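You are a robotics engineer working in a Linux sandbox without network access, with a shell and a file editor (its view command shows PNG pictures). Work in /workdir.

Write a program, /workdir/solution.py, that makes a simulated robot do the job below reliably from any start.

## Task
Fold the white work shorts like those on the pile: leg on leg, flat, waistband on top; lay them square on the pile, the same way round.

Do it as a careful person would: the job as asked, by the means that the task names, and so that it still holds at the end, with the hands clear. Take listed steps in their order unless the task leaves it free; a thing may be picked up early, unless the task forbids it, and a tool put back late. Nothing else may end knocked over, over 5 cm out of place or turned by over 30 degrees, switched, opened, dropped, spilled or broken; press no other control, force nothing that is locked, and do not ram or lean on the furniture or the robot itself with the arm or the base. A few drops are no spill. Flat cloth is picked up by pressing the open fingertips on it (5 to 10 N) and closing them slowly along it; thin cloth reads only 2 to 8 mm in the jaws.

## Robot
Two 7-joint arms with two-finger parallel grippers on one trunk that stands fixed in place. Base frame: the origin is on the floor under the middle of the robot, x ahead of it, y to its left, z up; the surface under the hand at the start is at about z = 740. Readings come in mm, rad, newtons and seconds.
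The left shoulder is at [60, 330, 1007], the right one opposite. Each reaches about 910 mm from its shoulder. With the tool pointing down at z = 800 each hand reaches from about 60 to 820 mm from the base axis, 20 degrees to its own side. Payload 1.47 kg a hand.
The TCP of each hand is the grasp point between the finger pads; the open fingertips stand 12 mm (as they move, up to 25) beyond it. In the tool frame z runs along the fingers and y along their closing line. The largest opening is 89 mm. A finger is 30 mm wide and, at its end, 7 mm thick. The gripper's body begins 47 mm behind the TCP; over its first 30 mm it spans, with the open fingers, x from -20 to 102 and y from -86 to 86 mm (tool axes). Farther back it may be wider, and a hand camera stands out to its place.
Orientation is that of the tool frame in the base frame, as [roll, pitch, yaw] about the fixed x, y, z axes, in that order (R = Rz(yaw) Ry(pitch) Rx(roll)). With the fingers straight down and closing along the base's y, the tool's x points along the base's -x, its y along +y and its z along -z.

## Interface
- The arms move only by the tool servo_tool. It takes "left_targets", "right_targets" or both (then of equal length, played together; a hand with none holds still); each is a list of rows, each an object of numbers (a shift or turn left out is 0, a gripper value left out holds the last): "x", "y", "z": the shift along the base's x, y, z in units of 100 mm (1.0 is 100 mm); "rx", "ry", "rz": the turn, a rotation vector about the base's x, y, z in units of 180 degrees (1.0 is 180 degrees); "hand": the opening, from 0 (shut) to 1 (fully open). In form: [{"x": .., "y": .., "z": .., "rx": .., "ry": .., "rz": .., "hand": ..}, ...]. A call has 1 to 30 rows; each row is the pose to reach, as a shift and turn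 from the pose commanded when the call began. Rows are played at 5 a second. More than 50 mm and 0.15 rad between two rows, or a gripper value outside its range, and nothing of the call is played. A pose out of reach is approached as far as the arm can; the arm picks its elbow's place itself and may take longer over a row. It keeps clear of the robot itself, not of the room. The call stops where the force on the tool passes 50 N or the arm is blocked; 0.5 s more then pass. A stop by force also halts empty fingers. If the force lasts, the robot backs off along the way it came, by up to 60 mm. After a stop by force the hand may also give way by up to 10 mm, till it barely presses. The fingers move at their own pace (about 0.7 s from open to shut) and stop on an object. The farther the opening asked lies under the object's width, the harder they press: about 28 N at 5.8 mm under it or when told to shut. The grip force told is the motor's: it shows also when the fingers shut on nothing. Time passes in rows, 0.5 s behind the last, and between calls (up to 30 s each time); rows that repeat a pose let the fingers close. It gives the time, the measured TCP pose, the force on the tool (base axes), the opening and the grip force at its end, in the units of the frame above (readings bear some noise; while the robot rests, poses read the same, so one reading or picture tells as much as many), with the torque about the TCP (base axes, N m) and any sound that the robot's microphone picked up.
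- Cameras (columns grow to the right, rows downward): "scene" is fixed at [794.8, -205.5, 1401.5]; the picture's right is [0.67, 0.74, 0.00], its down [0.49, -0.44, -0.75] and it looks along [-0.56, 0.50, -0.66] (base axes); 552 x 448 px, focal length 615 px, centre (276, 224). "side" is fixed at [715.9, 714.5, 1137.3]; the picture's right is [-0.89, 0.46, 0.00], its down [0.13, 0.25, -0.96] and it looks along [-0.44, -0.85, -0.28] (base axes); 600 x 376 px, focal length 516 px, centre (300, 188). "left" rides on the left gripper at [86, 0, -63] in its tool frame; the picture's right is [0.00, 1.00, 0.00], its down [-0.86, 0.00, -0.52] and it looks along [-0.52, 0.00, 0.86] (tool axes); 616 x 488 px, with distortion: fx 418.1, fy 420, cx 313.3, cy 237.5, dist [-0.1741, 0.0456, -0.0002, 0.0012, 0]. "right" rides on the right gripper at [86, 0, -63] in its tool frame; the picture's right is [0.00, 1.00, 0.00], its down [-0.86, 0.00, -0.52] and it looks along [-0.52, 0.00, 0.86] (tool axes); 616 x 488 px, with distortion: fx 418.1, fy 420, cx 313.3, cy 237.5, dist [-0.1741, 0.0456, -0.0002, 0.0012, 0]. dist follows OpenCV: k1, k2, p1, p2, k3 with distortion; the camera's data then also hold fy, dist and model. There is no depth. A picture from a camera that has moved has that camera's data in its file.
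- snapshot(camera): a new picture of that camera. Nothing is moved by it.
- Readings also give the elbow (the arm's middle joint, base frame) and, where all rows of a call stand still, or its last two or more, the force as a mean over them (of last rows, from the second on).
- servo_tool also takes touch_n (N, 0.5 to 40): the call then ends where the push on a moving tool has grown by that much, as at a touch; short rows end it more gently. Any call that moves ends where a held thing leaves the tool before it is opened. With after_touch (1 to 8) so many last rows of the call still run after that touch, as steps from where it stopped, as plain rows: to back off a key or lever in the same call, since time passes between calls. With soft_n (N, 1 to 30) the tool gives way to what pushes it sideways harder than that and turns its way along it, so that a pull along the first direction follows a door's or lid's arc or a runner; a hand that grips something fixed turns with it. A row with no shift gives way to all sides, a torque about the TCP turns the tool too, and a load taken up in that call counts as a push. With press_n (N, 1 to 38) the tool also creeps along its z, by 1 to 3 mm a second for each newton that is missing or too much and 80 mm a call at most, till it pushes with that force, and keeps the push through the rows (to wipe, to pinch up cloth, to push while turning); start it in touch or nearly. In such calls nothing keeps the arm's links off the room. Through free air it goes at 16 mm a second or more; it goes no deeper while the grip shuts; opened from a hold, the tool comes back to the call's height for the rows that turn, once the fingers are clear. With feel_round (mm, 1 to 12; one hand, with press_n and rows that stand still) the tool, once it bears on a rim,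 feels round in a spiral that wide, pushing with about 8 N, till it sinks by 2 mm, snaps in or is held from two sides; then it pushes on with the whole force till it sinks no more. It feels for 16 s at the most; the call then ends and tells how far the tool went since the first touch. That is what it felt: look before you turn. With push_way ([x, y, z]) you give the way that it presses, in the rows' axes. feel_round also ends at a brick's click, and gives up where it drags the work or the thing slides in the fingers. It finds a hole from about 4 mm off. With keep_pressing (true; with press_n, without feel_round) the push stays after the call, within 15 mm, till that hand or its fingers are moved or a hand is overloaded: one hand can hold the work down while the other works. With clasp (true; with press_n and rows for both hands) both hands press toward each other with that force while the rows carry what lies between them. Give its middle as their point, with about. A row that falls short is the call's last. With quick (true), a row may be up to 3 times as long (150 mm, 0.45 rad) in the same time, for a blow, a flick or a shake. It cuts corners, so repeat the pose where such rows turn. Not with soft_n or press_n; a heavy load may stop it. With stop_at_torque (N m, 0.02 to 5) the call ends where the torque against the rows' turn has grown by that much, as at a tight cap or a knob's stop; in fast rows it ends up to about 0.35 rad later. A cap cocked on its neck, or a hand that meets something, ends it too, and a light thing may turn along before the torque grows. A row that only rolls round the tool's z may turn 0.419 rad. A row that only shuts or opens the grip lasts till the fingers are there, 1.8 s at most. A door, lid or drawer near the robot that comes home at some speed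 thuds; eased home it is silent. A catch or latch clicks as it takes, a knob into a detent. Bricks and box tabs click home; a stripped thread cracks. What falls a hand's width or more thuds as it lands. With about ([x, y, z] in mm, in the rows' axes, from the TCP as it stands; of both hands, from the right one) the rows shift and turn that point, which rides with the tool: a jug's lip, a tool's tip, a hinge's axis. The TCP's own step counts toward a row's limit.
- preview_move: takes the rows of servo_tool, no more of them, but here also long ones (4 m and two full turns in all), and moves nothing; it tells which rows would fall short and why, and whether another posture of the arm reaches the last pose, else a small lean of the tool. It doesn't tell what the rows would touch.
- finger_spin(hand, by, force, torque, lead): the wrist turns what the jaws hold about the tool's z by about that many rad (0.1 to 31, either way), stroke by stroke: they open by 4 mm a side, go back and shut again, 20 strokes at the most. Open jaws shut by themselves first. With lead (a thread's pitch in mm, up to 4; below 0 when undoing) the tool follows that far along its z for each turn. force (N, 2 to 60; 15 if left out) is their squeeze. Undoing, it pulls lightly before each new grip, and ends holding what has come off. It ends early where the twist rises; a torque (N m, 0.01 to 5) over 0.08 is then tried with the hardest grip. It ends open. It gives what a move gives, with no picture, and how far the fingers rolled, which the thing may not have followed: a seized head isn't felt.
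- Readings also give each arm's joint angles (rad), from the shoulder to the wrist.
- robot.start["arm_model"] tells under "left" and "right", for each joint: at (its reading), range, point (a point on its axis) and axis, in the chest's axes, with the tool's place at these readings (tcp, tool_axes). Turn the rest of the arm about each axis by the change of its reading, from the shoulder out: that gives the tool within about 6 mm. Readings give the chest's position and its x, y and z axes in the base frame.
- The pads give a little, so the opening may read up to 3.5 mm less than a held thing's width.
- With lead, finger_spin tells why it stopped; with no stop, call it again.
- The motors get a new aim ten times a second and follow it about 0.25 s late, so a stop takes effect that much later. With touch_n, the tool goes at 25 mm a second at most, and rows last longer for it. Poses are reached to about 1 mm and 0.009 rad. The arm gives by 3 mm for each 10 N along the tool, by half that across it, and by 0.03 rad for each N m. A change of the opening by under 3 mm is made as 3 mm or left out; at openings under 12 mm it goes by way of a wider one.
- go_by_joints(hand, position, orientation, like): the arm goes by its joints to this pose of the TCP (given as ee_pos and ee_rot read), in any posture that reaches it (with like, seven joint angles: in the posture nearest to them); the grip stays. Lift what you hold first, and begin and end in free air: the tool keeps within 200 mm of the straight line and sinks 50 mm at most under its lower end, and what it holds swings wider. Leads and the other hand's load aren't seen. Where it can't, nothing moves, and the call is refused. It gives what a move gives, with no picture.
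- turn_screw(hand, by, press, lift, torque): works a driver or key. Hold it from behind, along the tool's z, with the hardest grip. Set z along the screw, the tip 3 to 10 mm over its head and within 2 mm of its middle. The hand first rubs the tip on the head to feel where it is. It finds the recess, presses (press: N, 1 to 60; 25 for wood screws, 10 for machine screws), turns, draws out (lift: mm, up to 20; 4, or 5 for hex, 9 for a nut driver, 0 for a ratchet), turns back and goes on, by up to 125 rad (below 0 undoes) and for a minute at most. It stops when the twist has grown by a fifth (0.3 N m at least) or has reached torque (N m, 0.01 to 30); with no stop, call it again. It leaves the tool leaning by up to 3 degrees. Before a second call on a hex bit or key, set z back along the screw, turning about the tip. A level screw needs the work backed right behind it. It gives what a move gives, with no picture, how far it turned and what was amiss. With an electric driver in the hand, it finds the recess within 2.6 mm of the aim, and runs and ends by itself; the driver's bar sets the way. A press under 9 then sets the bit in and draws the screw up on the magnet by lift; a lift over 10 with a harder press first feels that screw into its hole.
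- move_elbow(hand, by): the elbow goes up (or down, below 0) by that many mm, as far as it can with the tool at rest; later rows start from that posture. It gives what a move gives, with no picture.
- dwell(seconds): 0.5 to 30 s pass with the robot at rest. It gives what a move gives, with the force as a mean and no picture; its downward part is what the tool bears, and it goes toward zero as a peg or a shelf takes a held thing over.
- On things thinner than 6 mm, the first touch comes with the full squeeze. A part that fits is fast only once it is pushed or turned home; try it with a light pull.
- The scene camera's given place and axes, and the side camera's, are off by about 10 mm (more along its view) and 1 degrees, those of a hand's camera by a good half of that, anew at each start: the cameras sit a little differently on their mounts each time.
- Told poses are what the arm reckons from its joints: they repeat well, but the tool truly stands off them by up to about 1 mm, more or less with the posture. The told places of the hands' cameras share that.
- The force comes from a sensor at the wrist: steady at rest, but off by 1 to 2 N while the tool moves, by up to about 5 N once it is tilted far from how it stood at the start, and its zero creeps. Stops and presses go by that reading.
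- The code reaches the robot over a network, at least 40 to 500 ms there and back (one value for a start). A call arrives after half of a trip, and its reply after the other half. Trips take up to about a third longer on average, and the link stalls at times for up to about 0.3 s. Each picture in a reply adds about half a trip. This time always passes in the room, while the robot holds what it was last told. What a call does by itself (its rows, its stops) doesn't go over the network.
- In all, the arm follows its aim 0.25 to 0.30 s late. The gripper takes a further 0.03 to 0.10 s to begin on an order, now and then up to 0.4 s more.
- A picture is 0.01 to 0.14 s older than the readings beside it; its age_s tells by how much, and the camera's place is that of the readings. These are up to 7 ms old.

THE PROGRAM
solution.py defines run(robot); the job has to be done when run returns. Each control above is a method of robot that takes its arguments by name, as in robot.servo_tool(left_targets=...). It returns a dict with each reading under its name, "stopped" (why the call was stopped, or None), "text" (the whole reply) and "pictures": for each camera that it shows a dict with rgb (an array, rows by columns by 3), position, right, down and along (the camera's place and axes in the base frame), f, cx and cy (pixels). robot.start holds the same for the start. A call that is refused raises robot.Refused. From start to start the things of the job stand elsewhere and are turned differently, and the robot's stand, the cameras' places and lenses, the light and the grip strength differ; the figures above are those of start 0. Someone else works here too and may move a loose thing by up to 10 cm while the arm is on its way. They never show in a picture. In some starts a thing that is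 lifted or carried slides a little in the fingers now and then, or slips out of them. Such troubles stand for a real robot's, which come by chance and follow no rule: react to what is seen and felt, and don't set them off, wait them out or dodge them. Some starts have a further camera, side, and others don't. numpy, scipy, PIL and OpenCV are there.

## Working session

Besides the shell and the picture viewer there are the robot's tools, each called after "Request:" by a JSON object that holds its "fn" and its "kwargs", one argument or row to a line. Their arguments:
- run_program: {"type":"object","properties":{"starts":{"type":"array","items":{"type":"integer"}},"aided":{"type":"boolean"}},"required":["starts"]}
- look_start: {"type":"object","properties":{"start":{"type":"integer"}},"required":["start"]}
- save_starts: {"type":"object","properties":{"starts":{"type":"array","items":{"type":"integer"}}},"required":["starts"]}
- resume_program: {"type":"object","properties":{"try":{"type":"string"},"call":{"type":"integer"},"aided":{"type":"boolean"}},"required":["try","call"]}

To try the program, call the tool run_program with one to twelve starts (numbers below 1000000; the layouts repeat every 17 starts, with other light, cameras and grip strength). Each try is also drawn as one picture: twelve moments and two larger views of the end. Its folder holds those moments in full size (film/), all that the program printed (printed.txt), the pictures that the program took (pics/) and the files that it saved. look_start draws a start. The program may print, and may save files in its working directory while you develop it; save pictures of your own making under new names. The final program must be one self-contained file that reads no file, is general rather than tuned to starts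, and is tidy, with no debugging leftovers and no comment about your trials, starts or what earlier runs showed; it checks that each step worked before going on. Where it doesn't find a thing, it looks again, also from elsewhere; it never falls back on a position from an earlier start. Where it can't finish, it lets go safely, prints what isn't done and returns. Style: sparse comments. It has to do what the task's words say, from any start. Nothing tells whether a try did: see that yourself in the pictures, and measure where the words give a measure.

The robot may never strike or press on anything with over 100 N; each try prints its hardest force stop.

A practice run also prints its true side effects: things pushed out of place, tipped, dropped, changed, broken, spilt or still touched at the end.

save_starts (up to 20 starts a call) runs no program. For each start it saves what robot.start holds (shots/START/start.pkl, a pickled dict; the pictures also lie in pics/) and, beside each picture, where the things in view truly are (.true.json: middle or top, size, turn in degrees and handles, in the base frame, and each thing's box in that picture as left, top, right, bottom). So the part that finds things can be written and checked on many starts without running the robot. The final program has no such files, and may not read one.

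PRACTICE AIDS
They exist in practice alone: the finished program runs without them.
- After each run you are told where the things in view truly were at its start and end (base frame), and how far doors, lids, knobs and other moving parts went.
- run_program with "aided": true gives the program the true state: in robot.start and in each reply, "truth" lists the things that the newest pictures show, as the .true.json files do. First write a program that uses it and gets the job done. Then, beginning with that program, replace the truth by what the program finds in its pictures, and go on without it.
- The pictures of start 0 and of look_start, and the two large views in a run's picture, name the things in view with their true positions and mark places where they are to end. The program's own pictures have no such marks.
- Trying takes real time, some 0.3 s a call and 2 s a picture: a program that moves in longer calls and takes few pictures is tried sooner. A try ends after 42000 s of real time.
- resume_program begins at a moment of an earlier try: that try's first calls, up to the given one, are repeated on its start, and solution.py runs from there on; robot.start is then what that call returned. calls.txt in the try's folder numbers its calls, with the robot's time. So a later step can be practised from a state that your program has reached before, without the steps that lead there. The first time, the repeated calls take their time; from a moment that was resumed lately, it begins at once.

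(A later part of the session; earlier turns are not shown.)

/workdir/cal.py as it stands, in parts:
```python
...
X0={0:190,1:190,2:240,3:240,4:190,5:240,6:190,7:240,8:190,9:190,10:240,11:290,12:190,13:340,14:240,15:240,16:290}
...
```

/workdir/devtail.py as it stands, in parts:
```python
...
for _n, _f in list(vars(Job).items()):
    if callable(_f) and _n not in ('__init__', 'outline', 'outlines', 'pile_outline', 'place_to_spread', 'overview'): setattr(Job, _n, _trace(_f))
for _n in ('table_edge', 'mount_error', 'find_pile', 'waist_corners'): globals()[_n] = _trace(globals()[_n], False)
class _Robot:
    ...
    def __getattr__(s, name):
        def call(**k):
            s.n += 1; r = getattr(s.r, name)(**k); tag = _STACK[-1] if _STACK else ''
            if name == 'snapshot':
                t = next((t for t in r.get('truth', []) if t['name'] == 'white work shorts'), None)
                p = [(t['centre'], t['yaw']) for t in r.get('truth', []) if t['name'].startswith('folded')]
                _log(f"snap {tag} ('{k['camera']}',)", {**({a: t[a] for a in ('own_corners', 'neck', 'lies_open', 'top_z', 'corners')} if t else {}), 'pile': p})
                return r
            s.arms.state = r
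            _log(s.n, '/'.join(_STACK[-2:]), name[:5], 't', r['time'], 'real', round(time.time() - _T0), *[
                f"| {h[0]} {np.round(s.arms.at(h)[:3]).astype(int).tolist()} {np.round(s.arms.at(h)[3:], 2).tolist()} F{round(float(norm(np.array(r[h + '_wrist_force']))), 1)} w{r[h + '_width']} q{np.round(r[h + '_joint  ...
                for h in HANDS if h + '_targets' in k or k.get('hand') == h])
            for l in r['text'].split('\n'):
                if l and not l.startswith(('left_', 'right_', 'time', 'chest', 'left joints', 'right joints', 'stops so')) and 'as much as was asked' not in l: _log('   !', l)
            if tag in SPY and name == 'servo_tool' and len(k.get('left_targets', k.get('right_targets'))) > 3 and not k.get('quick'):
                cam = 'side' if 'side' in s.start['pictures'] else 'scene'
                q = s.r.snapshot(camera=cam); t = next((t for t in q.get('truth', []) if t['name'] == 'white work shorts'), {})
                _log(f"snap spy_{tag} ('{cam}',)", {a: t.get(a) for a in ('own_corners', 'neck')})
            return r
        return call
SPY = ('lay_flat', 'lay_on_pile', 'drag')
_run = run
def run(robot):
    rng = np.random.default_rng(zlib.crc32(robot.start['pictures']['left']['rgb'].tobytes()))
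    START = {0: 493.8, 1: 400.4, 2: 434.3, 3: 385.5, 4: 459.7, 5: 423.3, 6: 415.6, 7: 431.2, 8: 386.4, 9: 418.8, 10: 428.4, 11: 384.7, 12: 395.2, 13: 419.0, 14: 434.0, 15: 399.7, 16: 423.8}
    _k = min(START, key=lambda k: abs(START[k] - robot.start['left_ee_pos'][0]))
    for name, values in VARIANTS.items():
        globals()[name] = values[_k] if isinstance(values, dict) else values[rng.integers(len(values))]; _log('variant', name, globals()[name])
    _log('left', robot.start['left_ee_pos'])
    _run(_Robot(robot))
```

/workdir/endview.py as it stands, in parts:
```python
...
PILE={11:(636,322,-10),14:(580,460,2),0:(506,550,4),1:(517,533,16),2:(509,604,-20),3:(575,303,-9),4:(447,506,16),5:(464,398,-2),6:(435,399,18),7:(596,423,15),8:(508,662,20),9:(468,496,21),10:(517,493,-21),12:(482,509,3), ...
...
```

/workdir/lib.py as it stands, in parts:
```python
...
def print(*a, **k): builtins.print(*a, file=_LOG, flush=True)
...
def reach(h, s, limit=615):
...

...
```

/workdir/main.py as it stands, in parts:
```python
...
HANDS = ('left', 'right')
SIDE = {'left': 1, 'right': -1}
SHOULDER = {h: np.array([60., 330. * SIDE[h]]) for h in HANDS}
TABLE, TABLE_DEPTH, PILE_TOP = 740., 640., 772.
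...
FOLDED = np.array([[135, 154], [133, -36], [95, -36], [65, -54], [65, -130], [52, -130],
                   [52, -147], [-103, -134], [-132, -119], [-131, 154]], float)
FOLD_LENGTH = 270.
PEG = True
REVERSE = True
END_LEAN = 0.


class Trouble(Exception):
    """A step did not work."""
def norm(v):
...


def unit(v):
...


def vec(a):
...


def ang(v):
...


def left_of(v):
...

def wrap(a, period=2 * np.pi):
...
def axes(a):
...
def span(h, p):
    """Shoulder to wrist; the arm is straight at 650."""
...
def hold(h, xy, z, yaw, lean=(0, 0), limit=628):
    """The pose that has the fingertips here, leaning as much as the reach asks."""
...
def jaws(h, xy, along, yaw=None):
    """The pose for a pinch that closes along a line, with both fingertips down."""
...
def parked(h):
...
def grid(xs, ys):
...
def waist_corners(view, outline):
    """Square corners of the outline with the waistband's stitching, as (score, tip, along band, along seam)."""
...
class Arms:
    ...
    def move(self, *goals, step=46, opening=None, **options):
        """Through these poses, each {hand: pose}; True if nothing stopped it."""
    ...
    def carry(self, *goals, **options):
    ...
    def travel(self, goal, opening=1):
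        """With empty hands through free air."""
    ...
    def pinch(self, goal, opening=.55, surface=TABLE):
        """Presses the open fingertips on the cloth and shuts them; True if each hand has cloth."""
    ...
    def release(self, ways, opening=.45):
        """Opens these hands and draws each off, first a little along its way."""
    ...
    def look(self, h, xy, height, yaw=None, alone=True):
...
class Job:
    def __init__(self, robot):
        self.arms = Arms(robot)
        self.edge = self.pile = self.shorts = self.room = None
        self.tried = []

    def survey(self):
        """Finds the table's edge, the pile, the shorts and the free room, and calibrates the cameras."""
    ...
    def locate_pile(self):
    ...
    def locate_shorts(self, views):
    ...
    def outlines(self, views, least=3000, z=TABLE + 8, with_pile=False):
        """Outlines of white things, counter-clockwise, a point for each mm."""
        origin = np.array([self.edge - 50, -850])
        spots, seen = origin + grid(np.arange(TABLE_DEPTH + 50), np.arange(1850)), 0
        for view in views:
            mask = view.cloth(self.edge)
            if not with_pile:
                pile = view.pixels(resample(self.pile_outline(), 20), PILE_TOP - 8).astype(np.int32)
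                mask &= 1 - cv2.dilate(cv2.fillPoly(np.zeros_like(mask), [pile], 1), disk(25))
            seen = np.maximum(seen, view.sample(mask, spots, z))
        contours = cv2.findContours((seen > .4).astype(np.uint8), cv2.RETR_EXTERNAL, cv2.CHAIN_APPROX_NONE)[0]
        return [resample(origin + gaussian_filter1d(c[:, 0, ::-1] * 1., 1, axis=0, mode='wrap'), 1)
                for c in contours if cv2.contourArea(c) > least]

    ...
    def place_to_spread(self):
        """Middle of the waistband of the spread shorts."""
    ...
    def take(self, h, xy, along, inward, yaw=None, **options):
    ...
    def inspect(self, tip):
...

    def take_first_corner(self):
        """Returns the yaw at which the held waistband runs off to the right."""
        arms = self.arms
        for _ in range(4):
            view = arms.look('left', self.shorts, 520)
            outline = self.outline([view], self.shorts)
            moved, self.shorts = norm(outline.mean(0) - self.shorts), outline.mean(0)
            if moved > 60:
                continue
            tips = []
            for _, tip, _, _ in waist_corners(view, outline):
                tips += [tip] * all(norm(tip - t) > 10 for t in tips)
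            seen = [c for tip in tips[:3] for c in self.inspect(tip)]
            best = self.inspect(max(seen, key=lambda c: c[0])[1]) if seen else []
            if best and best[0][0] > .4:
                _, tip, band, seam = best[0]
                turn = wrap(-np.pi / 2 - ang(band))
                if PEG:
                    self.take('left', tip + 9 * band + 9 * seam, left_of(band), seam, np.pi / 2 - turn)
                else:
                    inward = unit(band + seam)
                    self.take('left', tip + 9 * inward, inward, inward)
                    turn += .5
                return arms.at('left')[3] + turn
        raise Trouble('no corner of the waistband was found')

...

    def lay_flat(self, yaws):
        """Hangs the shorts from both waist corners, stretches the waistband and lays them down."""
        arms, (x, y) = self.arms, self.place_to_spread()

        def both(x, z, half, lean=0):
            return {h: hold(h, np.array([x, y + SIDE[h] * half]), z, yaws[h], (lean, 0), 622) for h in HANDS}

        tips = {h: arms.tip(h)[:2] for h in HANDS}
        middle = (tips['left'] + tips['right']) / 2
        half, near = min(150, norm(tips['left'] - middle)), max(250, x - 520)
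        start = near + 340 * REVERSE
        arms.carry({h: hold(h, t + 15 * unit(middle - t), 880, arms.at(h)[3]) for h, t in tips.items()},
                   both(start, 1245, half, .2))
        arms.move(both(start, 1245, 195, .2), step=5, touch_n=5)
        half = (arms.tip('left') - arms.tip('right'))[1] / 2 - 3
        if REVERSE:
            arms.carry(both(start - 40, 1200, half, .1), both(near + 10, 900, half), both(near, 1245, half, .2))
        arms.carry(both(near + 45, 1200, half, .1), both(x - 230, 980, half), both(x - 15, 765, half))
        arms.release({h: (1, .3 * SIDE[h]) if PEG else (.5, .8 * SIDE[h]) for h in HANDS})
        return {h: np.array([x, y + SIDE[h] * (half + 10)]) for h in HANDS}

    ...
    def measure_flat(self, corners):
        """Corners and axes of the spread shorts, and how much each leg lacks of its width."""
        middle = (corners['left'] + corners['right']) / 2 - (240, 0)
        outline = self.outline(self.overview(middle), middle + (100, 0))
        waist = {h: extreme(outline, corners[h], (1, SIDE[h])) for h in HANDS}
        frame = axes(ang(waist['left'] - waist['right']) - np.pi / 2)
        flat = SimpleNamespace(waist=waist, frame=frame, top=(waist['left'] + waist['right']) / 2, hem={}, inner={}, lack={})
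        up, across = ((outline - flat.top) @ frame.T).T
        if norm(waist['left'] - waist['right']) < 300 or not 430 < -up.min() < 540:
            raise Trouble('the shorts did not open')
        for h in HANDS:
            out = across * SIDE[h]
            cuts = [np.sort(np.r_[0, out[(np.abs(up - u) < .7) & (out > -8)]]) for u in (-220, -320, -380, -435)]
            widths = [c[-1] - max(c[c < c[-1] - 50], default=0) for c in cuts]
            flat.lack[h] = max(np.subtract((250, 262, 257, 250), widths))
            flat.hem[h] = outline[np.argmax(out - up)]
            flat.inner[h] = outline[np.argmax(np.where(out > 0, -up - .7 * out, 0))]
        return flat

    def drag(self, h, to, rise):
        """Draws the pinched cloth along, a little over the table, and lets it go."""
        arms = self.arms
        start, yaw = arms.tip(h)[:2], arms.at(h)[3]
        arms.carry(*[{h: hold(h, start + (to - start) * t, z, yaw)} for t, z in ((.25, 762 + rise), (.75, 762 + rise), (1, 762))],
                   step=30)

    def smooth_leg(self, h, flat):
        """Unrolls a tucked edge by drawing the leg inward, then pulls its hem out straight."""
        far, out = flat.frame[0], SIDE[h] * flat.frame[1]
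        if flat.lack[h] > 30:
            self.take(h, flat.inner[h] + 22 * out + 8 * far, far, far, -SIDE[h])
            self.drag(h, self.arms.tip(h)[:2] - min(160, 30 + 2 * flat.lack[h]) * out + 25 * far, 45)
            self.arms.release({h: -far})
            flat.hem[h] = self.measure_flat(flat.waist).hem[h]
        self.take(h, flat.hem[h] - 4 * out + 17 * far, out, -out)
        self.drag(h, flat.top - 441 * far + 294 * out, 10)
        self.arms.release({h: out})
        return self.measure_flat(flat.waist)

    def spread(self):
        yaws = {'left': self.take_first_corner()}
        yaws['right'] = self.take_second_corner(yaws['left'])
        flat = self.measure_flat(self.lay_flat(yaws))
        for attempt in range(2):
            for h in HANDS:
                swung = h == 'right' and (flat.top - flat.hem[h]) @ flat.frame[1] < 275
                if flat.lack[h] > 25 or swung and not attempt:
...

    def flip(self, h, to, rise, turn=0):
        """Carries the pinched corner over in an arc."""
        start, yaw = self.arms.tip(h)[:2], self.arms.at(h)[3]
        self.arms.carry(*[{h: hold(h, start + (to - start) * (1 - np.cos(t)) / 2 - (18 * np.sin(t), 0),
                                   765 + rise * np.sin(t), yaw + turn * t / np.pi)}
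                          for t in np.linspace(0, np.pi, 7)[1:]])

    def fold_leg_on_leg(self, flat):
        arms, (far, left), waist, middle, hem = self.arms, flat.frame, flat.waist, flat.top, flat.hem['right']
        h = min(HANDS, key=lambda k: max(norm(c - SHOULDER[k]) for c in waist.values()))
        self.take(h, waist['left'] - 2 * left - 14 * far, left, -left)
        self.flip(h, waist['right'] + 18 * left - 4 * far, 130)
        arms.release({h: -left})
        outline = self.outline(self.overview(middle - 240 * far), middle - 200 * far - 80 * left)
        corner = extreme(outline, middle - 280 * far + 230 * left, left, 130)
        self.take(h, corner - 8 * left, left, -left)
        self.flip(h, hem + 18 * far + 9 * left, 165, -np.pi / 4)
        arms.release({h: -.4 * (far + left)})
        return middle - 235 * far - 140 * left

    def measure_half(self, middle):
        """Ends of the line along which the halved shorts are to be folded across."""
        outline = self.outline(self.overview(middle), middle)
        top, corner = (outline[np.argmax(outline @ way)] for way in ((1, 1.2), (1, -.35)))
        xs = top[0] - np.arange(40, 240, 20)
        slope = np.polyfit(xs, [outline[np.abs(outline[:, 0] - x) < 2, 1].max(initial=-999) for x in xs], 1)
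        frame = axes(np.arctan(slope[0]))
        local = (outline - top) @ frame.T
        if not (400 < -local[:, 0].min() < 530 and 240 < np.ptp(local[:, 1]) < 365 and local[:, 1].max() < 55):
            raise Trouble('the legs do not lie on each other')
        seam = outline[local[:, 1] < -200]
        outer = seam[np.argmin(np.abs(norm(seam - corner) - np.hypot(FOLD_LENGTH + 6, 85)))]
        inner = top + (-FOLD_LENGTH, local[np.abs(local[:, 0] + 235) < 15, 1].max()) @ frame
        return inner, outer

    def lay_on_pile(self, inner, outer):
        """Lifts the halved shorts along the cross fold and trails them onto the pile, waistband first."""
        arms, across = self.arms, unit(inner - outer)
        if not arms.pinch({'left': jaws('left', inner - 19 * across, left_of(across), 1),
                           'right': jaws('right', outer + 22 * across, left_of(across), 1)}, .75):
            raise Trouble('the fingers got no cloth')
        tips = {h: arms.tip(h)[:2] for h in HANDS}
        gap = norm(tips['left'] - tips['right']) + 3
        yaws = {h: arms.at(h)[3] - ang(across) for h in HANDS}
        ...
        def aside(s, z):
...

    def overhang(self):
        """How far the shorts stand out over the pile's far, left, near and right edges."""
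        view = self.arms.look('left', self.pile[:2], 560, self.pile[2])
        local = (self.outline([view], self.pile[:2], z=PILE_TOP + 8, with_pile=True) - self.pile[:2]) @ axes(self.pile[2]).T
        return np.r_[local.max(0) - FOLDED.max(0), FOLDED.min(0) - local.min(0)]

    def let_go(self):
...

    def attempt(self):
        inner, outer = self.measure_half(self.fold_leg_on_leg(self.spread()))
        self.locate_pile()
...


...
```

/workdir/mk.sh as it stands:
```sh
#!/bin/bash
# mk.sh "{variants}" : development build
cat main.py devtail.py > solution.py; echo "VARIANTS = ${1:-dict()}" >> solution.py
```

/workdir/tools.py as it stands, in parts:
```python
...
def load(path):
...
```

View /workdir/pics/s1.png

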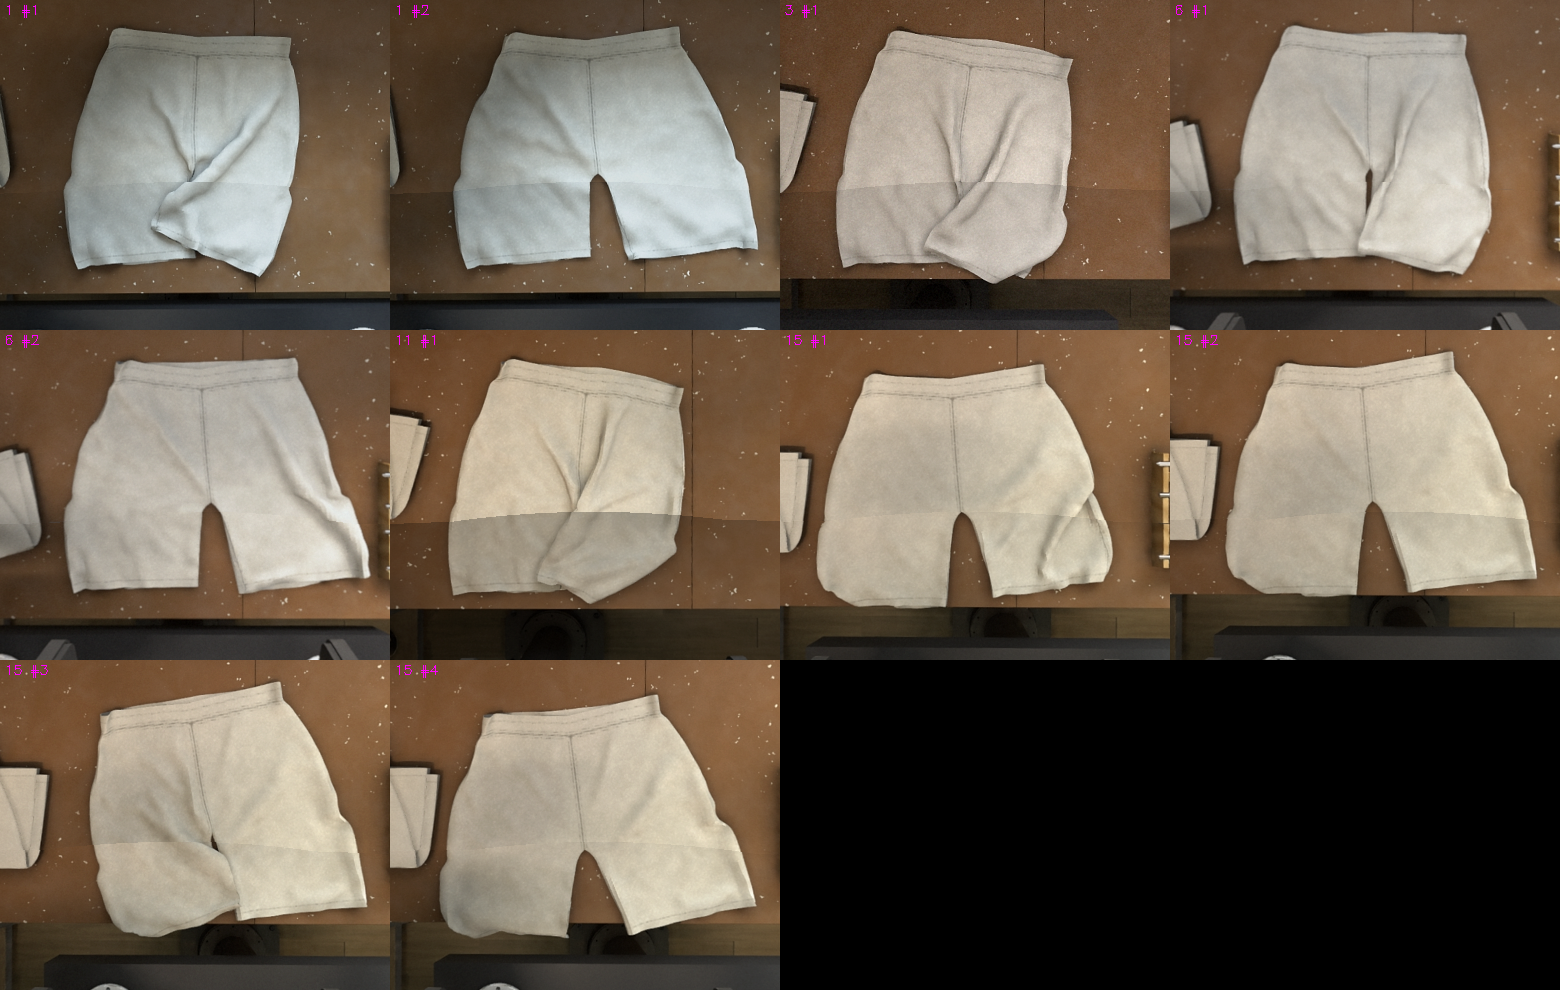

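```bash
cd /workdir && cp main.py main_009.py && python - <<'E'
s=open('main.py').read()
def cut(a,b,new):
    global s
    i=s.index(a); j=s.index(b,i) if b else len(s)
    s=s[:i]+new+s[j:]
s=s.replace("FOLD_LENGTH = 270.\nPEG = True\nREVERSE = True\nEND_LEAN = 0.\n","""FOLD_LENGTH = 260.
# The fingertips' way while laying: distance from where they end, and height over the pile.
LAY = [(FOLD_LENGTH + 5, 295), (FOLD_LENGTH - 5, 250), (190, 195), (120, 135), (50, 68), (0, 20)]
LAY_END = np.array([-106., 136.])
REVERSE = True
END_LEAN = .8
""")
s=s.replace("""        self.edge = self.pile = self.shorts = self.room = None
        self.tried = []
""","""        self.edge = self.pile = self.home = self.shorts = self.room = None
""")
cut("    def take_first_corner(self):","    def lay_flat(self",'''    def find_first_corner(self):
        for _ in range(3):
            view = self.arms.look('left', self.shorts, 520)
            outline = self.outline([view], self.shorts)
            moved, self.shorts = norm(outline.mean(0) - self.shorts), outline.mean(0)
            if moved < 60:
                break
        tips = []
        for _, tip, _, _ in waist_corners(view, outline):
            tips += [tip] * (all(norm(tip - t) > 10 for t in tips) and norm(tip - SHOULDER['left']) < 850)
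        seen = [c for tip in tips[:3] for c in self.inspect(tip)]
        best = self.inspect(max(seen, key=lambda c: c[0])[1]) if seen else []
        return best[0][1:] if best and best[0][0] > .4 else None

    def take_first_corner(self, tip, band, seam):
        """Returns the yaw at which the held waistband runs off to the right."""
        turn = wrap(-np.pi / 2 - ang(band))
        grip = (tip + 9 * band + 9 * seam, left_of(band), seam, np.pi / 2 - turn)
        if span('left', jaws('left', *grip[:2], grip[3])) > 640:
            inward = unit(band + seam)
            grip, turn = (tip + 9 * inward, inward, inward), turn + .5
        self.take('left', *grip)
        return self.arms.at('left')[3] + turn

    def trail(self, yaw):
        """Hangs the shorts from the left hand and trails them over the table; returns where they touched it."""
        arms, way = self.arms, axes(np.pi / 2 - .5)
        start = np.array([max(300, self.edge + 20), max(self.room + 130, self.place_to_spread()[1] - 220, -230)])
        if arms.tip('left')[2] < 840:
            arms.carry({'left': hold('left', arms.tip('left')[:2], 870, arms.at('left')[3])})
        path = [(0, 0, 1395, 0), (300, 0, 1130, 0), (370, -125, 1090, 0), (500, -85, 950, .25), (600, 0, 860, .5)]
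        arms.carry(*[{'left': hold('left', start + (a, b) @ way, z, yaw, -lean * way[0], 622)} for a, b, z, lean in path])
        return start + (350, -150) @ way

    def shake_out(self):
        """Trails the shorts by their most outlying tip, which brings other corners to light."""
        arms = self.arms
        outline = self.outline([arms.look('left', self.shorts, 600)], self.shorts)
        score = norm(outline - (outline.mean(0) if self.held_at is None else self.held_at))
        i = np.argmax(score - 3 * np.maximum(norm(outline - SHOULDER['left']) - 800, 0))
        inward = left_of(unit(outline[i - 25] - outline[(i + 25) % len(outline)])) * -1
        self.take('left', outline[i] + 5 * inward, inward, inward)
        self.shorts = self.trail(.5) - (60, 0)
        self.held_at = arms.tip('left')[:2]
        arms.carry({'left': hold('left', self.held_at + (25, 45), 775, .5)})
        arms.release({'left': (.5, .9)})

    def take_second_corner(self, yaw):
        arms = self.arms
        for turn in (-.93, -.45, -1.4):
            near, grip = self.trail(yaw + turn), arms.tip('left')[:2]
            view = arms.look('right', near, 450, alone=False)
            for score, tip, band, seam in waist_corners(view, self.outline([view], near)):
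                if score > .1 and 240 < norm(grip - tip) < 390 and band @ unit(grip - tip) > .5 and seam @ left_of(band) > 0:
                    turn = wrap(np.pi / 2 - ang(band))
                    self.take('right', tip + 14 * band + 8 * seam, left_of(band), seam, -np.pi / 2 - turn)
                    return arms.at('right')[3] + turn
            arms.travel({'right': parked('right')})
        raise Trouble('the second corner of the waistband was not found')

''')
s=s.replace("arms.release({h: (1, .3 * SIDE[h]) if PEG else (.5, .8 * SIDE[h]) for h in HANDS})","arms.release({h: (1, .3 * SIDE[h]) for h in HANDS})")
s=s.replace("hem={}, inner={}, lack={})","hem={}, lack={})").replace("            flat.inner[h] = outline[np.argmax(np.where(out > 0, -up - .7 * out, 0))]\n","")
cut("    def drag(self","    def flip(self",'''    def smooth_leg(self, h, flat):
        """Pulls a leg out straight by the corner of its hem."""
        arms, far, out = self.arms, flat.frame[0], SIDE[h] * flat.frame[1]
        self.take(h, flat.hem[h] - 4 * out + 17 * far, out, -out)
        start, to, yaw = arms.tip(h)[:2], flat.top - 441 * far + 290 * out, arms.at(h)[3]
        arms.carry(*[{h: hold(h, start + (to - start) * t, z, yaw)} for t, z in ((.25, 772), (.75, 772), (1, 762))], step=30)
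        arms.release({h: out})
        return self.measure_flat(flat.waist)

    def spread(self, corner):
        yaws = {'left': self.take_first_corner(*corner)}
        yaws['right'] = self.take_second_corner(yaws['left'])
        flat = self.measure_flat(self.lay_flat(yaws))
        for h in HANDS:
            swung = h == 'right' and (flat.top - flat.hem[h]) @ flat.frame[1] < 275
            if flat.lack[h] > 22 or swung:
                flat = self.smooth_leg(h, flat)
        return flat if max(flat.lack.values()) < 25 else None

''')
s=s.replace("waist['right'] + 18 * left - 4 * far, 130)","waist['right'] + 18 * left + 5 * far, 130)")
s=s.replace("np.hypot(FOLD_LENGTH + 6, 85)","np.hypot(FOLD_LENGTH + 12, 85)")
cut("    def lay_on_pile(self","    def overhang(self",'''    def aside(self, pile, gap):
        """How far to the right of its way to this pile the right hand has to stay for its reach."""
        far, left = axes(pile[2])

        def reaches(s, z, aside):
            xy = pile[:2] + (LAY_END[0] + s) * far + (LAY_END[1] - gap - aside) * left
            return span('right', hold('right', xy, PILE_TOP + z, np.pi / 2, limit=645)) < 646

        needs = [next((o for o in range(0, 200, 10) if reaches(s, z, o)), 200) for s, z in LAY]
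        return np.maximum.accumulate(needs[::-1])[::-1]

    def shove(self, goal):
        """Slides the pile to this place by pushing its side with both open fingertips."""
        arms, (far, left), shift = self.arms, axes(goal[2]), goal[:2] - self.pile[:2]
        out = -np.sign(shift @ left) * left
        contact = self.pile[:2] + shift * 158 / (shift @ out) + 15 * out
        start = jaws('left', contact + 35 * out, far, ang(out))
        if out @ left < 0:
            start[4:] = .25 * left

        def at(xy, z):
            return {'left': np.r_[xy - 12 * start[4:], z, start[3:]]}

        arms.travel({'right': parked('right'), 'left': hold('left', start[:2], TABLE + 140, start[3], start[4:])})
        arms.move(at(contact + 35 * out, TABLE + 80), at(contact + 35 * out, TABLE + 35), step=30)
        arms.move(at(contact + 35 * out, TABLE), step=5, touch_n=4)
        z = arms.at('left')[2] + 4
        pushed = z < TABLE + 26 and arms.move(at(contact + 30 * out, z), at(contact + shift, z), step=14)
        here = arms.tip('left')[:2]
        arms.move(at(here + 25 * out, z + 15), at(here + 30 * out, z + 130))
        if not pushed:
            raise Trouble('the pile could not be slid')
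        self.pile = goal.copy()

    def bring_pile_near(self, gap, clear):
        """Both hands have to reach the pile; where they do not, it is slid nearer for the time being."""
        if self.aside(self.pile, gap)[0] <= 40 and not self.aside(self.pile, gap)[-1]:
            return
        places = [self.pile + np.r_[d * vec(self.pile[2] - np.pi / 2 - a), 0] for d in range(40, 400, 20) for a in (0, .15, .3)]
        places = [p for p in places if ((p[:2] + FOLDED @ axes(p[2])).min(0) > (self.edge + 10, clear)).all()]
        if places:
            self.home = self.pile if self.home is None else self.home
            self.shove(min(places, key=lambda p: self.aside(p + (5, 10, 0), gap).sum()))
            self.locate_pile()

    def put_pile_back(self):
        if self.home is not None:
            self.shove(self.home)
            self.home = None

    def lay_on_pile(self, inner, outer):
        """Lifts the halved shorts along the cross fold and trails them onto the pile, waistband first."""
        arms, across, (far, left) = self.arms, unit(inner - outer), axes(self.pile[2])
        offsets = self.aside(self.pile, norm(inner - outer) - 38)
        if offsets[0] > 120 or offsets[-1] > 0:
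            raise Trouble('the pile is out of reach')
        if not arms.pinch({'left': jaws('left', inner - 19 * across, left_of(across), 1),
                           'right': jaws('right', outer + 22 * across, left_of(across), 1)}, .75):
            raise Trouble('the fingers got no cloth')
        tips = {h: arms.tip(h)[:2] for h in HANDS}
        gap = norm(tips['left'] - tips['right']) + 3
        yaws = {h: arms.at(h)[3] - ang(across) for h in HANDS}

        def both(xy, z, across, lean=None):
            return {h: hold(h, xy - across * gap * (h == 'right'), z, yaws[h] + ang(across), lean[h] if lean else (0, 0), 645)
                    for h in HANDS}

        # The fingers end leaning, so that the fold lies down; near its shoulder the left arm has no room for that.
        goal = self.pile[:2] + LAY_END @ (far, left)
        leans = {'right': END_LEAN, 'left': max(a for a in np.linspace(0, END_LEAN, 9)
                                                if not a or norm(goal - 270 * np.sin(a) * far - SHOULDER['left']) > 265)}
        ways = [both(goal + s * far - o * left, PILE_TOP + z, left, {h: leans[h] * max(0, 1 - s / 200) * far for h in HANDS})
                for (s, z), o in zip(LAY, offsets)]
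        arms.carry(both(tips['left'], 850, across), both(tips['left'] - 40 * left_of(across), 1085, across))
        arms.carry(ways[0])
        arms.carry(*ways[1:])
        arms.release({h: -(.5 + leans[h]) * far for h in HANDS}, .4)
        arms.travel({'right': hold('right', np.array([420., 50]), 1000, .8)})

    def press_fold(self):
        """Pats down the two places where the fold was pinched."""
        arms, frame = self.arms, axes(self.pile[2])
        for side in (120, -100):
            p = jaws('left', self.pile[:2] + (-112, side) @ frame, frame[1])
            low, high = ({'left': np.r_[p[:2], PILE_TOP + z, p[3:]]} for z in (28, 85))
            arms.travel({'left': hold('left', p[:2], PILE_TOP + 110, p[3], p[4:])}, .4)
            arms.move(high)
            arms.move(low, step=5, touch_n=10)
            arms.move({'left': hold('left', p[:2], PILE_TOP + 110, p[3], p[4:])}, step=25)

''')
s=s.replace("z=PILE_TOP + 8, with_pile=True","z=PILE_TOP + 18, with_pile=True")
cut("    def attempt(self):",None,'''    def fold(self, flat):
        inner, outer = self.measure_half(self.fold_leg_on_leg(flat))
        self.locate_pile()
        self.bring_pile_near(norm(inner - outer) - 38, inner[1] + 70)
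        self.lay_on_pile(inner, outer)
        self.overhang()
        self.press_fold()
        if self.home is not None:
            self.overhang()
        self.put_pile_back()
        return self.overhang()

    def work(self):
        self.survey()
        tangled = False
        for attempt in range(ATTEMPTS):
            try:
                if attempt:
                    self.locate_shorts([])
                corner = None if tangled else self.find_first_corner()
                tangled = False
                if corner is None:
                    self.shake_out()
                    continue
                self.held_at = None
                flat = self.spread(corner)
                if flat:
                    return self.fold(flat)
            except Trouble as trouble:
                print('Starting over:', trouble)
                self.let_go()
                tangled = True
        raise Trouble('the shorts could not be folded')


def run(robot):
    job = Job(robot)
    try:
        print('overhang', job.work())
    except Trouble as trouble:
        print(f'Not done: {trouble}.')
    job.let_go()
''')
s=s.replace("self.edge = self.pile = self.home = self.shorts = self.room = None","self.edge = self.room = self.pile = self.home = self.shorts = self.held_at = None")
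s=s.replace("REVERSE = True\n","ATTEMPTS = 3\nREVERSE = True\n")
s=s.replace("left_of(unit(outline[i - 25] - outline[(i + 25) % len(outline)])) * -1","left_of(unit(outline[(i + 25) % len(outline)] - outline[i - 25]))")
open('main.py','w').write(s)
E
cat dry3.py; cat dry2.py
```

```text
import sys, runpy, numpy as np, tools, stage, dry
from cal import X0
from endview import PILE
for k in map(int,sys.argv[1:]):
    G=runpy.run_path('solution.py'); G=G['run'].__globals__
    T=stage.tagged(f'runs/007_start{k}'); P={t or ('pile' if 'left' in f else 'heap' if 'right' in f else ''):f for t,f,l in T}
    class D(dry.Dry):
        def snapshot(s,camera): return {'pictures':{camera:tools.load(P.get('laid on pile',P['pile']))},'text':'','stopped':None}
    j=G['Job'](G['_Robot'](D(k))); j.edge=X0[k]; x,y,a=PILE[k]; j.pile=np.array([x,y,np.radians(a)]); j.room=-400
    try:
        s=j.lay_on_pile(np.array([460.,0]),np.array([470.,-260]))
        if np.linalg.norm(s)>12: j.draw_in(s)
        j.overhang()
    except G['Trouble'] as e: print(e)
    print(k,''.join(l.split(' q[')[0][:200].rstrip()+' '+''.join(l.split('|')[2:]).split(' q[')[0]+'\n' for l in open('log.txt')))
import sys, runpy, numpy as np, tools, dry, ld, itertools
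for k in map(int,sys.argv[2:]):
    G=runpy.run_path('solution.py'); G=G['run'].__globals__
    R=ld.Run(f'runs/{sys.argv[1]}_start{k}'); P={}
    for t,f,l in R.T: P.setdefault(t,[]).append(f)
    last={t:(v[:2] if t in('measure_flat',) else v) for t,v in P.items()}; C={t:itertools.cycle(v) for t,v in last.items()}
    class D(dry.Dry):
        def snapshot(s,camera):
            if camera in ('side','scene'): return {}
            tag=G['_STACK'][-1]; f=next(C.get(tag,C['locate_pile']))
            if tag=='inspect':
                p=np.array(s.cur['left_ee_pos']); f=min(P[tag],key=lambda f:np.linalg.norm(tools.load(f)['position']-p))
            return {'pictures':{camera:tools.load(f)},'text':'','stopped':None}
    G['run'](D(k)); print(''.join(l[:330].rstrip()+'\n' for l in open('log.txt') if l[0] in '=v' and 'waist_c' not in l and 'inspect' not in l and 'None' not in l and 'mount' not in l))
```

```bash
cd /workdir && python - <<'E'
s=open('main.py').read()
s=s.replace("best = self.inspect(max(seen, key=lambda c: c[0])[1]) if seen else []","best = self.inspect(max(seen, key=lambda c: min(c[0], .5) - norm(c[1] - SHOULDER['left']) / 5000)[1]) if seen else []")
open('main.py','w').write(s)
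d=open('devtail.py').read()
d=d.replace("'place_to_spread', 'overview')","'place_to_spread', 'overview', 'aside')").replace("SPY = ('lay_flat', 'lay_on_pile', 'drag')","SPY = ('lay_on_pile',)")
i=d.index("    START = {"); j=d.index("    for name, values")
d=d[:i]+d[j:]
d=d.replace("values[_k] if isinstance(values, dict) else ","")
d=d.replace("""            if name == 'snapshot':""","""            if name == 'snapshot':""")
open('devtail.py','w').write(d)
E
cat dry.py | head -60; cat > dry3.py <<'E'
import sys, runpy, numpy as np, tools, stage, dry
from cal import X0
from endview import PILE
for k in map(int,sys.argv[2:]):
    G=runpy.run_path('solution.py'); G=G['run'].__globals__
    class D(dry.Dry):
        def snapshot(s,camera): return {'pictures':{camera:None},'text':'','stopped':None}
    j=G['Job'](G['_Robot'](D(k))); j.edge=X0[k]+4; x,y,a=PILE[k]; j.pile=np.array([x-3,y-1,np.radians(a)]); j.room={8:-189,15:-189,16:-189,0:-289,2:-289,10:-289,12:-289}.get(k,-340)
    j.locate_pile=lambda:None; c=j.place_to_spread(); p0=j.pile.copy(); a0=j.aside(j.pile,245)
    try:
        j.bring_pile_near(245,c[1]+15+70); p1=j.pile.copy()
        j.lay_on_pile(c+(-260,15),c+(-260,-268)); j.press_fold(); j.put_pile_back()
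    except G['Trouble'] as e: print(e)
    print(k,c.round(),a0,'moved',(p1-p0).round(),j.aside(p1,245))
    if sys.argv[1]=='v': print(''.join(l.split(' q[')[0][:200].rstrip()+' '+''.join(l.split('|')[2:]).split(' q[')[0]+'\n' for l in open('log.txt') if 'snap' not in l))
E
./mk.sh "dict()"; python dry3.py q 0 1 2 3 4 5 6 7 8 9 10 11 12 13 14 15 16
```

```text
"""kinematics-only stand-in for the robot: catches coding errors and bad rows"""
import pickle, json, glob, sys, runpy, copy, numpy as np
from scipy.spatial.transform import Rotation as Rot
class Refused(Exception): pass
class Dry:
    Refused=Refused
    def __init__(s,k):
        s.start=pickle.load(open(f'/workdir/shots/{k}/start.pkl','rb'))
        s.truth=[t for f in glob.glob(f'/workdir/shots/{k}/pics/*.true.json') for t in json.load(open(f))['things']]
        s.start['truth']=s.truth; s.cur={a:b for a,b in s.start.items() if a not in('pictures',)}; s.cur['text']=''
    def out(s): return copy.deepcopy(s.cur)
    def servo_tool(s,**kw):
        n=0
        for h in ('left','right'):
            rows=kw.get(h+'_targets')
            if not rows: continue
            assert len(rows)<=30; assert n in(0,len(rows)); n=len(rows)
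            m=3 if kw.get('quick') else 1
            p0=np.array(s.cur[h+'_ee_pos']); R0=Rot.from_euler('xyz',s.cur[h+'_ee_rot']); p,R=p0,R0
            for r in rows:
                q=p0+100*np.array([r.get(a,0) for a in 'xyz']); Q=Rot.from_rotvec(np.pi*np.array([r.get('r'+a,0) for a in 'xyz']))*R0
                assert np.linalg.norm(q-p)<=50*m and (Q*R.inv()).magnitude()<=.15*m,(np.linalg.norm(q-p),(Q*R.inv()).magnitude())
                p,R=q,Q
                if 'hand' in r: assert 0<=r['hand']<=1; s.cur[h+'_width']=max(3,89*r['hand'])
            s.cur[h+'_ee_pos']=p.tolist(); s.cur[h+'_ee_rot']=R.as_euler('xyz').tolist()
        s.cur['time']=round(s.cur['time']+n*.2+.8,1); return s.out()
    def go_by_joints(s,hand,position,orientation,like=None):
        s.cur[hand+'_ee_pos']=position; s.cur[hand+'_ee_rot']=orientation; return s.out()
    def dwell(s,seconds): return s.out()
    def snapshot(s,camera): return {'truth':s.truth,'pictures':{camera:s.start['pictures'][camera]},'text':'','stopped':None}
if __name__=='__main__':
    for k in sys.argv[1:]: runpy.run_path('/workdir/solution.py')['run'](Dry(int(k)))
0 [730.  31.] [100  90  30   0   0   0] moved [  -8. -100.    0.] [0 0 0 0 0 0]
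1 [730.   0.] [200 180  70   0   0   0] moved [  -3. -160.    0.] [0 0 0 0 0 0]
2 [744.  31.] [40 30 30 30 30 30] moved [-21. -56.   0.] [0 0 0 0 0 0]
3 [744. -96.] [0 0 0 0 0 0] moved [0. 0. 0.] [0 0 0 0 0 0]
4 [730.   0.] [70 50  0  0  0  0] moved [ -1. -60.   0.] [0 0 0 0 0 0]
5 [744. -46.] [0 0 0 0 0 0] moved [0. 0. 0.] [0 0 0 0 0 0]
6 [730. -51.] [0 0 0 0 0 0] moved [0. 0. 0.] [0 0 0 0 0 0]
7 [744. -37.] [170 140  10   0   0   0] moved [  -5. -120.    0.] [0 0 0 0 0 0]
8 [730. 131.] [200 200 200 170  90  50] moved [  14. -280.    0.] [10  0  0  0  0  0]
9 [730.   0.] [120 100   0   0   0   0] moved [   7. -100.    0.] [0 0 0 0 0 0]
10 [744.  24.] [0 0 0 0 0 0] moved [0. 0. 0.] [0 0 0 0 0 0]
11 [794. -86.] [0 0 0 0 0 0] moved [0. 0. 0.] [0 0 0 0 0 0]
12 [730.  31.] [30 20  0  0  0  0] moved [0. 0. 0.] [30 20  0  0  0  0]
13 [844. -78.] [0 0 0 0 0 0] moved [0. 0. 0.] [0 0 0 0 0 0]
14 [744.  -6.] [70 50  0  0  0  0] moved [  3. -80.   0.] [0 0 0 0 0 0]
15 [744. 131.] [120 100  60  20   0   0] moved [ -18. -119.    0.] [0 0 0 0 0 0]
16 [794. 131.] [200 200 200 200 160 120] moved [  -1. -320.    0.] [10  0  0  0  0  0]
```

```bash
cd /workdir && python - <<'E'
s=open('main.py').read()
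s=s.replace("""        if self.aside(self.pile, gap)[0] <= 40 and not self.aside(self.pile, gap)[-1]:
            return
""","""        if (self.aside(self.pile, gap) <= (130, 110, 40, 10, 0, 0)).all():
            return
""").replace("if offsets[0] > 120 or offsets[-1] > 0:","if offsets[0] > 160 or offsets[-1] > 10:")
open('main.py','w').write(s)
E
./mk.sh "dict(REVERSE=[True,False],END_LEAN=[0.,.8,.8])"; python dry3.py v 16 | cut -c1-170; python dry2.py 009 0 14 | cut -c1-200
```

```text
16 [794. 131.] [200 200 200 200 160 120] moved [  -1. -320.    0.] [10  0  0  0  0  0]
1 bring_pile_near/shove servo t 2.8 real 7 | l [520, 904, 901] [1.87, -0.03, 0.28] F0.0 w89  r [370, -450, 1150] [-0.0, 0.5, -0.0] F0.0 w89
2 bring_pile_near/shove servo t 4.6 real 7 | l [519, 913, 775] [1.87, -0.07, 0.23] F0.0 w89 
3 bring_pile_near/shove servo t 7.0 real 7 | l [519, 913, 740] [1.87, -0.07, 0.23] F0.0 w89 
4 bring_pile_near/shove servo t 13.0 real 7 | l [528, 560, 744] [1.87, -0.07, 0.23] F0.0 w89 
5 bring_pile_near/shove servo t 14.6 real 7 | l [518, 591, 874] [1.87, -0.07, 0.23] F0.0 w89 
= shove None 
= bring_pile_near None 
6 lay_on_pile servo t 16.6 real 7 | l [534, 127, 892] [1.57, -0.0, -0.0] F0.0 w66.75  r [534, -115, 892] [1.57, 0.0, -0.0] F0.0 w66.75
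7 lay_on_pile servo t 18.0 real 7 | l [534, 127, 786] [1.57, -0.0, -0.0] F0.0 w66.75  r [534, -115, 786] [1.57, 0.0, -0.0] F0.0 w66.75
8 lay_on_pile servo t 20.4 real 7 | l [534, 127, 750] [1.57, -0.0, -0.0] F0.0 w66.75 
9 lay_on_pile servo t 22.8 real 7 | r [534, -115, 750] [1.57, 0.0, -0.0] F0.0 w66.75 
10 lay_on_pile servo t 23.8 real 7 | l [534, 127, 750] [1.57, -0.0, -0.0] F0.0 w3  r [534, -115, 750] [1.57, 0.0, -0.0] F0.0 w3
11 lay_on_pile servo t 26.4 real 7 | l [574, 127, 1107] [1.57, -0.0, -0.0] F0.0 w3  r [574, -118, 1107] [1.57, 0.0, -0.0] F0.0 w3
12 lay_on_pile servo t 29.6 real 7 | l [646, 550, 1089] [1.87, -0.0, 0.0] F0.0 w3  r [703, 301, 1072] [1.87, 0.94, 0.92] F0.0 w3
13 lay_on_pile servo t 33.2 real 7 | l [384, 480, 813] [1.87, 0.29, 0.09] F0.0 w3  r [446, 243, 807] [1.87, 0.77, 0.23] F0.0 w3
14 lay_on_pile servo t 34.2 real 7 | l [384, 480, 813] [1.87, 0.29, 0.09] F0.0 w35.6  r [446, 243, 807] [1.87, 0.77, 0.23] F0.0 w35.6
15 lay_on_pile servo t 35.6 real 7 | l [362, 474, 923] [1.87, 0.29, 0.09] F0.0 w35.6  r [412, 233, 917] [1.87, 0.77, 0.23] F0.0 w35.6
16 lay_on_pile servo t 37.4 real 7 | r [420, 50, 1022] [0.8, -0.0, -0.0] F0.0 w89 
= lay_on_pile None 
17 press_fold servo t 39.4 real 7 | l [389, 465, 904] [0.3, -0.0, 0.0] F0.0 w35.6 
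18 press_fold servo t 40.6 real 7 | l [389, 465, 857] [0.3, -0.0, 0.0] F0.0 w35.6 
19 press_fold servo t 43.8 real 7 | l [389, 465, 800] [0.3, -0.0, 0.0] F0.0 w35.6 
20 press_fold servo t 45.6 real 7 | l [389, 465, 904] [0.3, -0.0, 0.0] F0.0 w35.6 
21 press_fold servo t 47.0 real 7 | l [453, 255, 904] [0.3, -0.0, 0.0] F0.0 w35.6 
22 press_fold servo t 48.2 real 7 | l [453, 255, 857] [0.3, -0.0, 0.0] F0.0 w35.6 
23 press_fold servo t 51.4 real 7 | l [453, 255, 800] [0.3, -0.0, 0.0] F0.0 w35.6 
24 press_fold servo t 53.2 real 7 | l [453, 255, 904] [0.3, -0.0, 0.0] F0.0 w35.6 
= press_fold None 
25 put_pile_back/shove servo t 55.2 real 7 | l [547, 165, 901] [-1.27, -0.07, 0.24] F0.0 w89  r [370, -450, 1150] [0.0, 0.5, -0.0] F0.0 w89
26 put_pile_back/shove servo t 57.0 real 7 | l [546, 167, 775] [-1.27, -0.07, 0.24] F0.0 w89 
27 put_pile_back/shove servo t 59.4 real 7 | l [546, 167, 740] [-1.27, -0.07, 0.24] F0.0 w89 
28 put_pile_back/shove servo t 65.4 real 7 | l [537, 520, 744] [-1.27, -0.07, 0.24] F0.0 w89 
29 put_pile_back/shove servo t 67.0 real 7 | l [545, 494, 874] [-1.27, -0.07, 0.24] F0.0 w89 
= shove None 
= put_pile_back None 

Starting over: the shorts are not in viewTraceback (most recent call last):
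  File "/workdir/dry2.py", line 14, in <module>
    G['run'](D(k)); print(''.join(l[:330].rstrip()+'\n' for l in open('log.txt') if l[0] in '=v' and 'waist_c' not in l and 'inspect' not in l and 'None' not in l and 'mount' not in l))
    ~~~~~~~~^^^^^^
  File "solution.py", line 869, in run
    _run(_Robot(robot))
    ~~~~^^^^^^^^^^^^^^^
  File "solution.py", line 809, in run
    print('overhang', job.work())
                      ~~~~~~~~^^
  File "solution.py", line 831, in g
    r = fn(*a, **k); _log('=', fn.__name__, _fmt(r)); return r
  File "solution.py", line 789, in work
    self.locate_shorts([])
    ~~~~~~~~~~~~~~~~~~^^^^
  File "solution.py", line 831, in g
    r = fn(*a, **k); _log('=', fn.__name__, _fmt(r)); return r
  File "solution.py", line 455, in locate_shorts
    area, self.shorts = largest(views)
                        ~~~~~~~^^^^^^^
  File "solution.py", line 451, in largest
    seen = [(cv2.contourArea(o.astype(np.float32)), o.mean(0)) for o in self.outlines(views)]
                                                                        ~~~~~~~~~~~~~^^^^^^^
  File "solution.py", line 475, in outlines
    contours = cv2.findContours((seen > .4).astype(np.uint8), cv2.RETR_EXTERNAL, cv2.CHAIN_APPROX_NONE)[0]
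                                ^^^^^^^^^^^^^^^^^^
AttributeError: 'bool' object has no attribute 'astype'
```

```bash
cd /workdir && python - <<'E'
s=open('main.py').read()
s=s.replace("""        spots, seen = origin + grid(np.arange(TABLE_DEPTH + 50), np.arange(1850)), 0
""","""        spots = origin + grid(np.arange(TABLE_DEPTH + 50), np.arange(1850))
        seen = np.zeros(spots.shape[:2])
""")
open('main.py','w').write(s)
d=open('dry2.py').read()
d=d.replace("for t,f,l in R.T: P.setdefault(t,[]).append(f)","for t,f,l in R.T: P.setdefault(t,[]).append(f)\n    P.setdefault('find_first_corner',P.get('take_first_corner')); P.setdefault('shake_out',P['find_first_corner'])").replace("G['run'](D(k))","G['run'](D(k%17))")
open('dry2.py','w').write(d)
E
./mk.sh "dict(REVERSE=[True,False],END_LEAN=[0.,.8,.8])"; python dry2.py 009 0 16 | cut -c1-200; python - <<'E'
# exercise shake_out once in the stand-in
import runpy,dry,ld,tools,numpy as np
G=runpy.run_path('solution.py')['run'].__globals__; R=ld.Run('runs/009_start0'); f=[f for t,f,l in R.T if t=='take_first_corner'][0]
class D(dry.Dry):
    def snapshot(s,camera): return {'pictures':{camera:tools.load(f)},'text':'','stopped':None}
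j=G['Job'](G['_Robot'](D(0))); j.edge=194; j.pile=R.job.pile; j.room=-289; j.shorts=np.array([481.,145]); j.shake_out()
print(''.join(l.split(' q[')[0][:140]+'\n' for l in open('log.txt') if l[0].isdigit()))
E
```

```text
1 shake_out servo t 3.0 real 0 | l [428, 168, 1251] [-0.41, 0.33, -0.14] F0.0 w89
3 shake_out/take servo t 4.8 real 0 | l [553, 255, 892] [-0.72, 0.0, 0.0] F0.0 w48.95
4 shake_out/take servo t 6.2 real 0 | l [553, 255, 786] [-0.72, 0.0, 0.0] F0.0 w48.95
5 shake_out/take servo t 8.6 real 0 | l [553, 255, 750] [-0.72, 0.0, 0.0] F0.0 w48.95
6 shake_out/take servo t 9.6 real 0 | l [553, 255, 750] [-0.72, 0.0, 0.0] F0.0 w3
7 shake_out/trail servo t 11.2 real 0 | l [553, 255, 892] [-0.72, -0.0, -0.0] F0.0 w3
8 shake_out/trail servo t 18.0 real 0 | l [593, 133, 1084] [0.5, -0.02, -0.04] F0.0 w3
9 shake_out/trail servo t 20.4 real 0 | l [593, 377, 879] [0.5, -0.24, -0.44] F0.0 w3
10 shake_out servo t 22.2 real 0 | l [613, 413, 797] [0.5, 0.0, -0.0] F0.0 w3
11 shake_out servo t 23.2 real 0 | l [613, 413, 797] [0.5, 0.0, -0.0] F0.0 w40.050000000000004
12 shake_out servo t 24.6 real 0 | l [627, 438, 907] [0.5, 0.0, -0.0] F0.0 w40.050000000000004
Traceback (most recent call last):
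  File "/workdir/dry2.py", line 15, in <module>
    G['run'](D(k%17)); print(''.join(l[:330].rstrip()+'\n' for l in open('log.txt') if l[0] in '=v' and 'waist_c' not in l and 'inspect' not in l and 'None' not in l and 'mount' not in l))
    ~~~~~~~~^^^^^^^^^
  File "solution.py", line 870, in run
    _run(_Robot(robot))
    ~~~~^^^^^^^^^^^^^^^
  File "solution.py", line 810, in run
    print('overhang', job.work())
                      ~~~~~~~~^^
  File "solution.py", line 832, in g
    r = fn(*a, **k); _log('=', fn.__name__, _fmt(r)); return r
  File "solution.py", line 791, in work
    corner = None if tangled else self.find_first_corner()
                                  ~~~~~~~~~~~~~~~~~~~~~~^^
  File "solution.py", line 832, in g
    r = fn(*a, **k); _log('=', fn.__name__, _fmt(r)); return r
  File "solution.py", line 514, in find_first_corner
    tips += [tip] * (all(norm(tip - t) > 10 for t in tips) and norm(tip - SHOULDER['left']) < 850)
            ~~~~~~^~~~~~~~~~~~~~~~~~~~~~~~~~~~~~~~~~~~~~~~~~~~~~~~~~~~~~~~~~~~~~~~~~~~~~~~~~~~~~~~
TypeError: can't multiply sequence by non-int of type 'numpy.bool'
```

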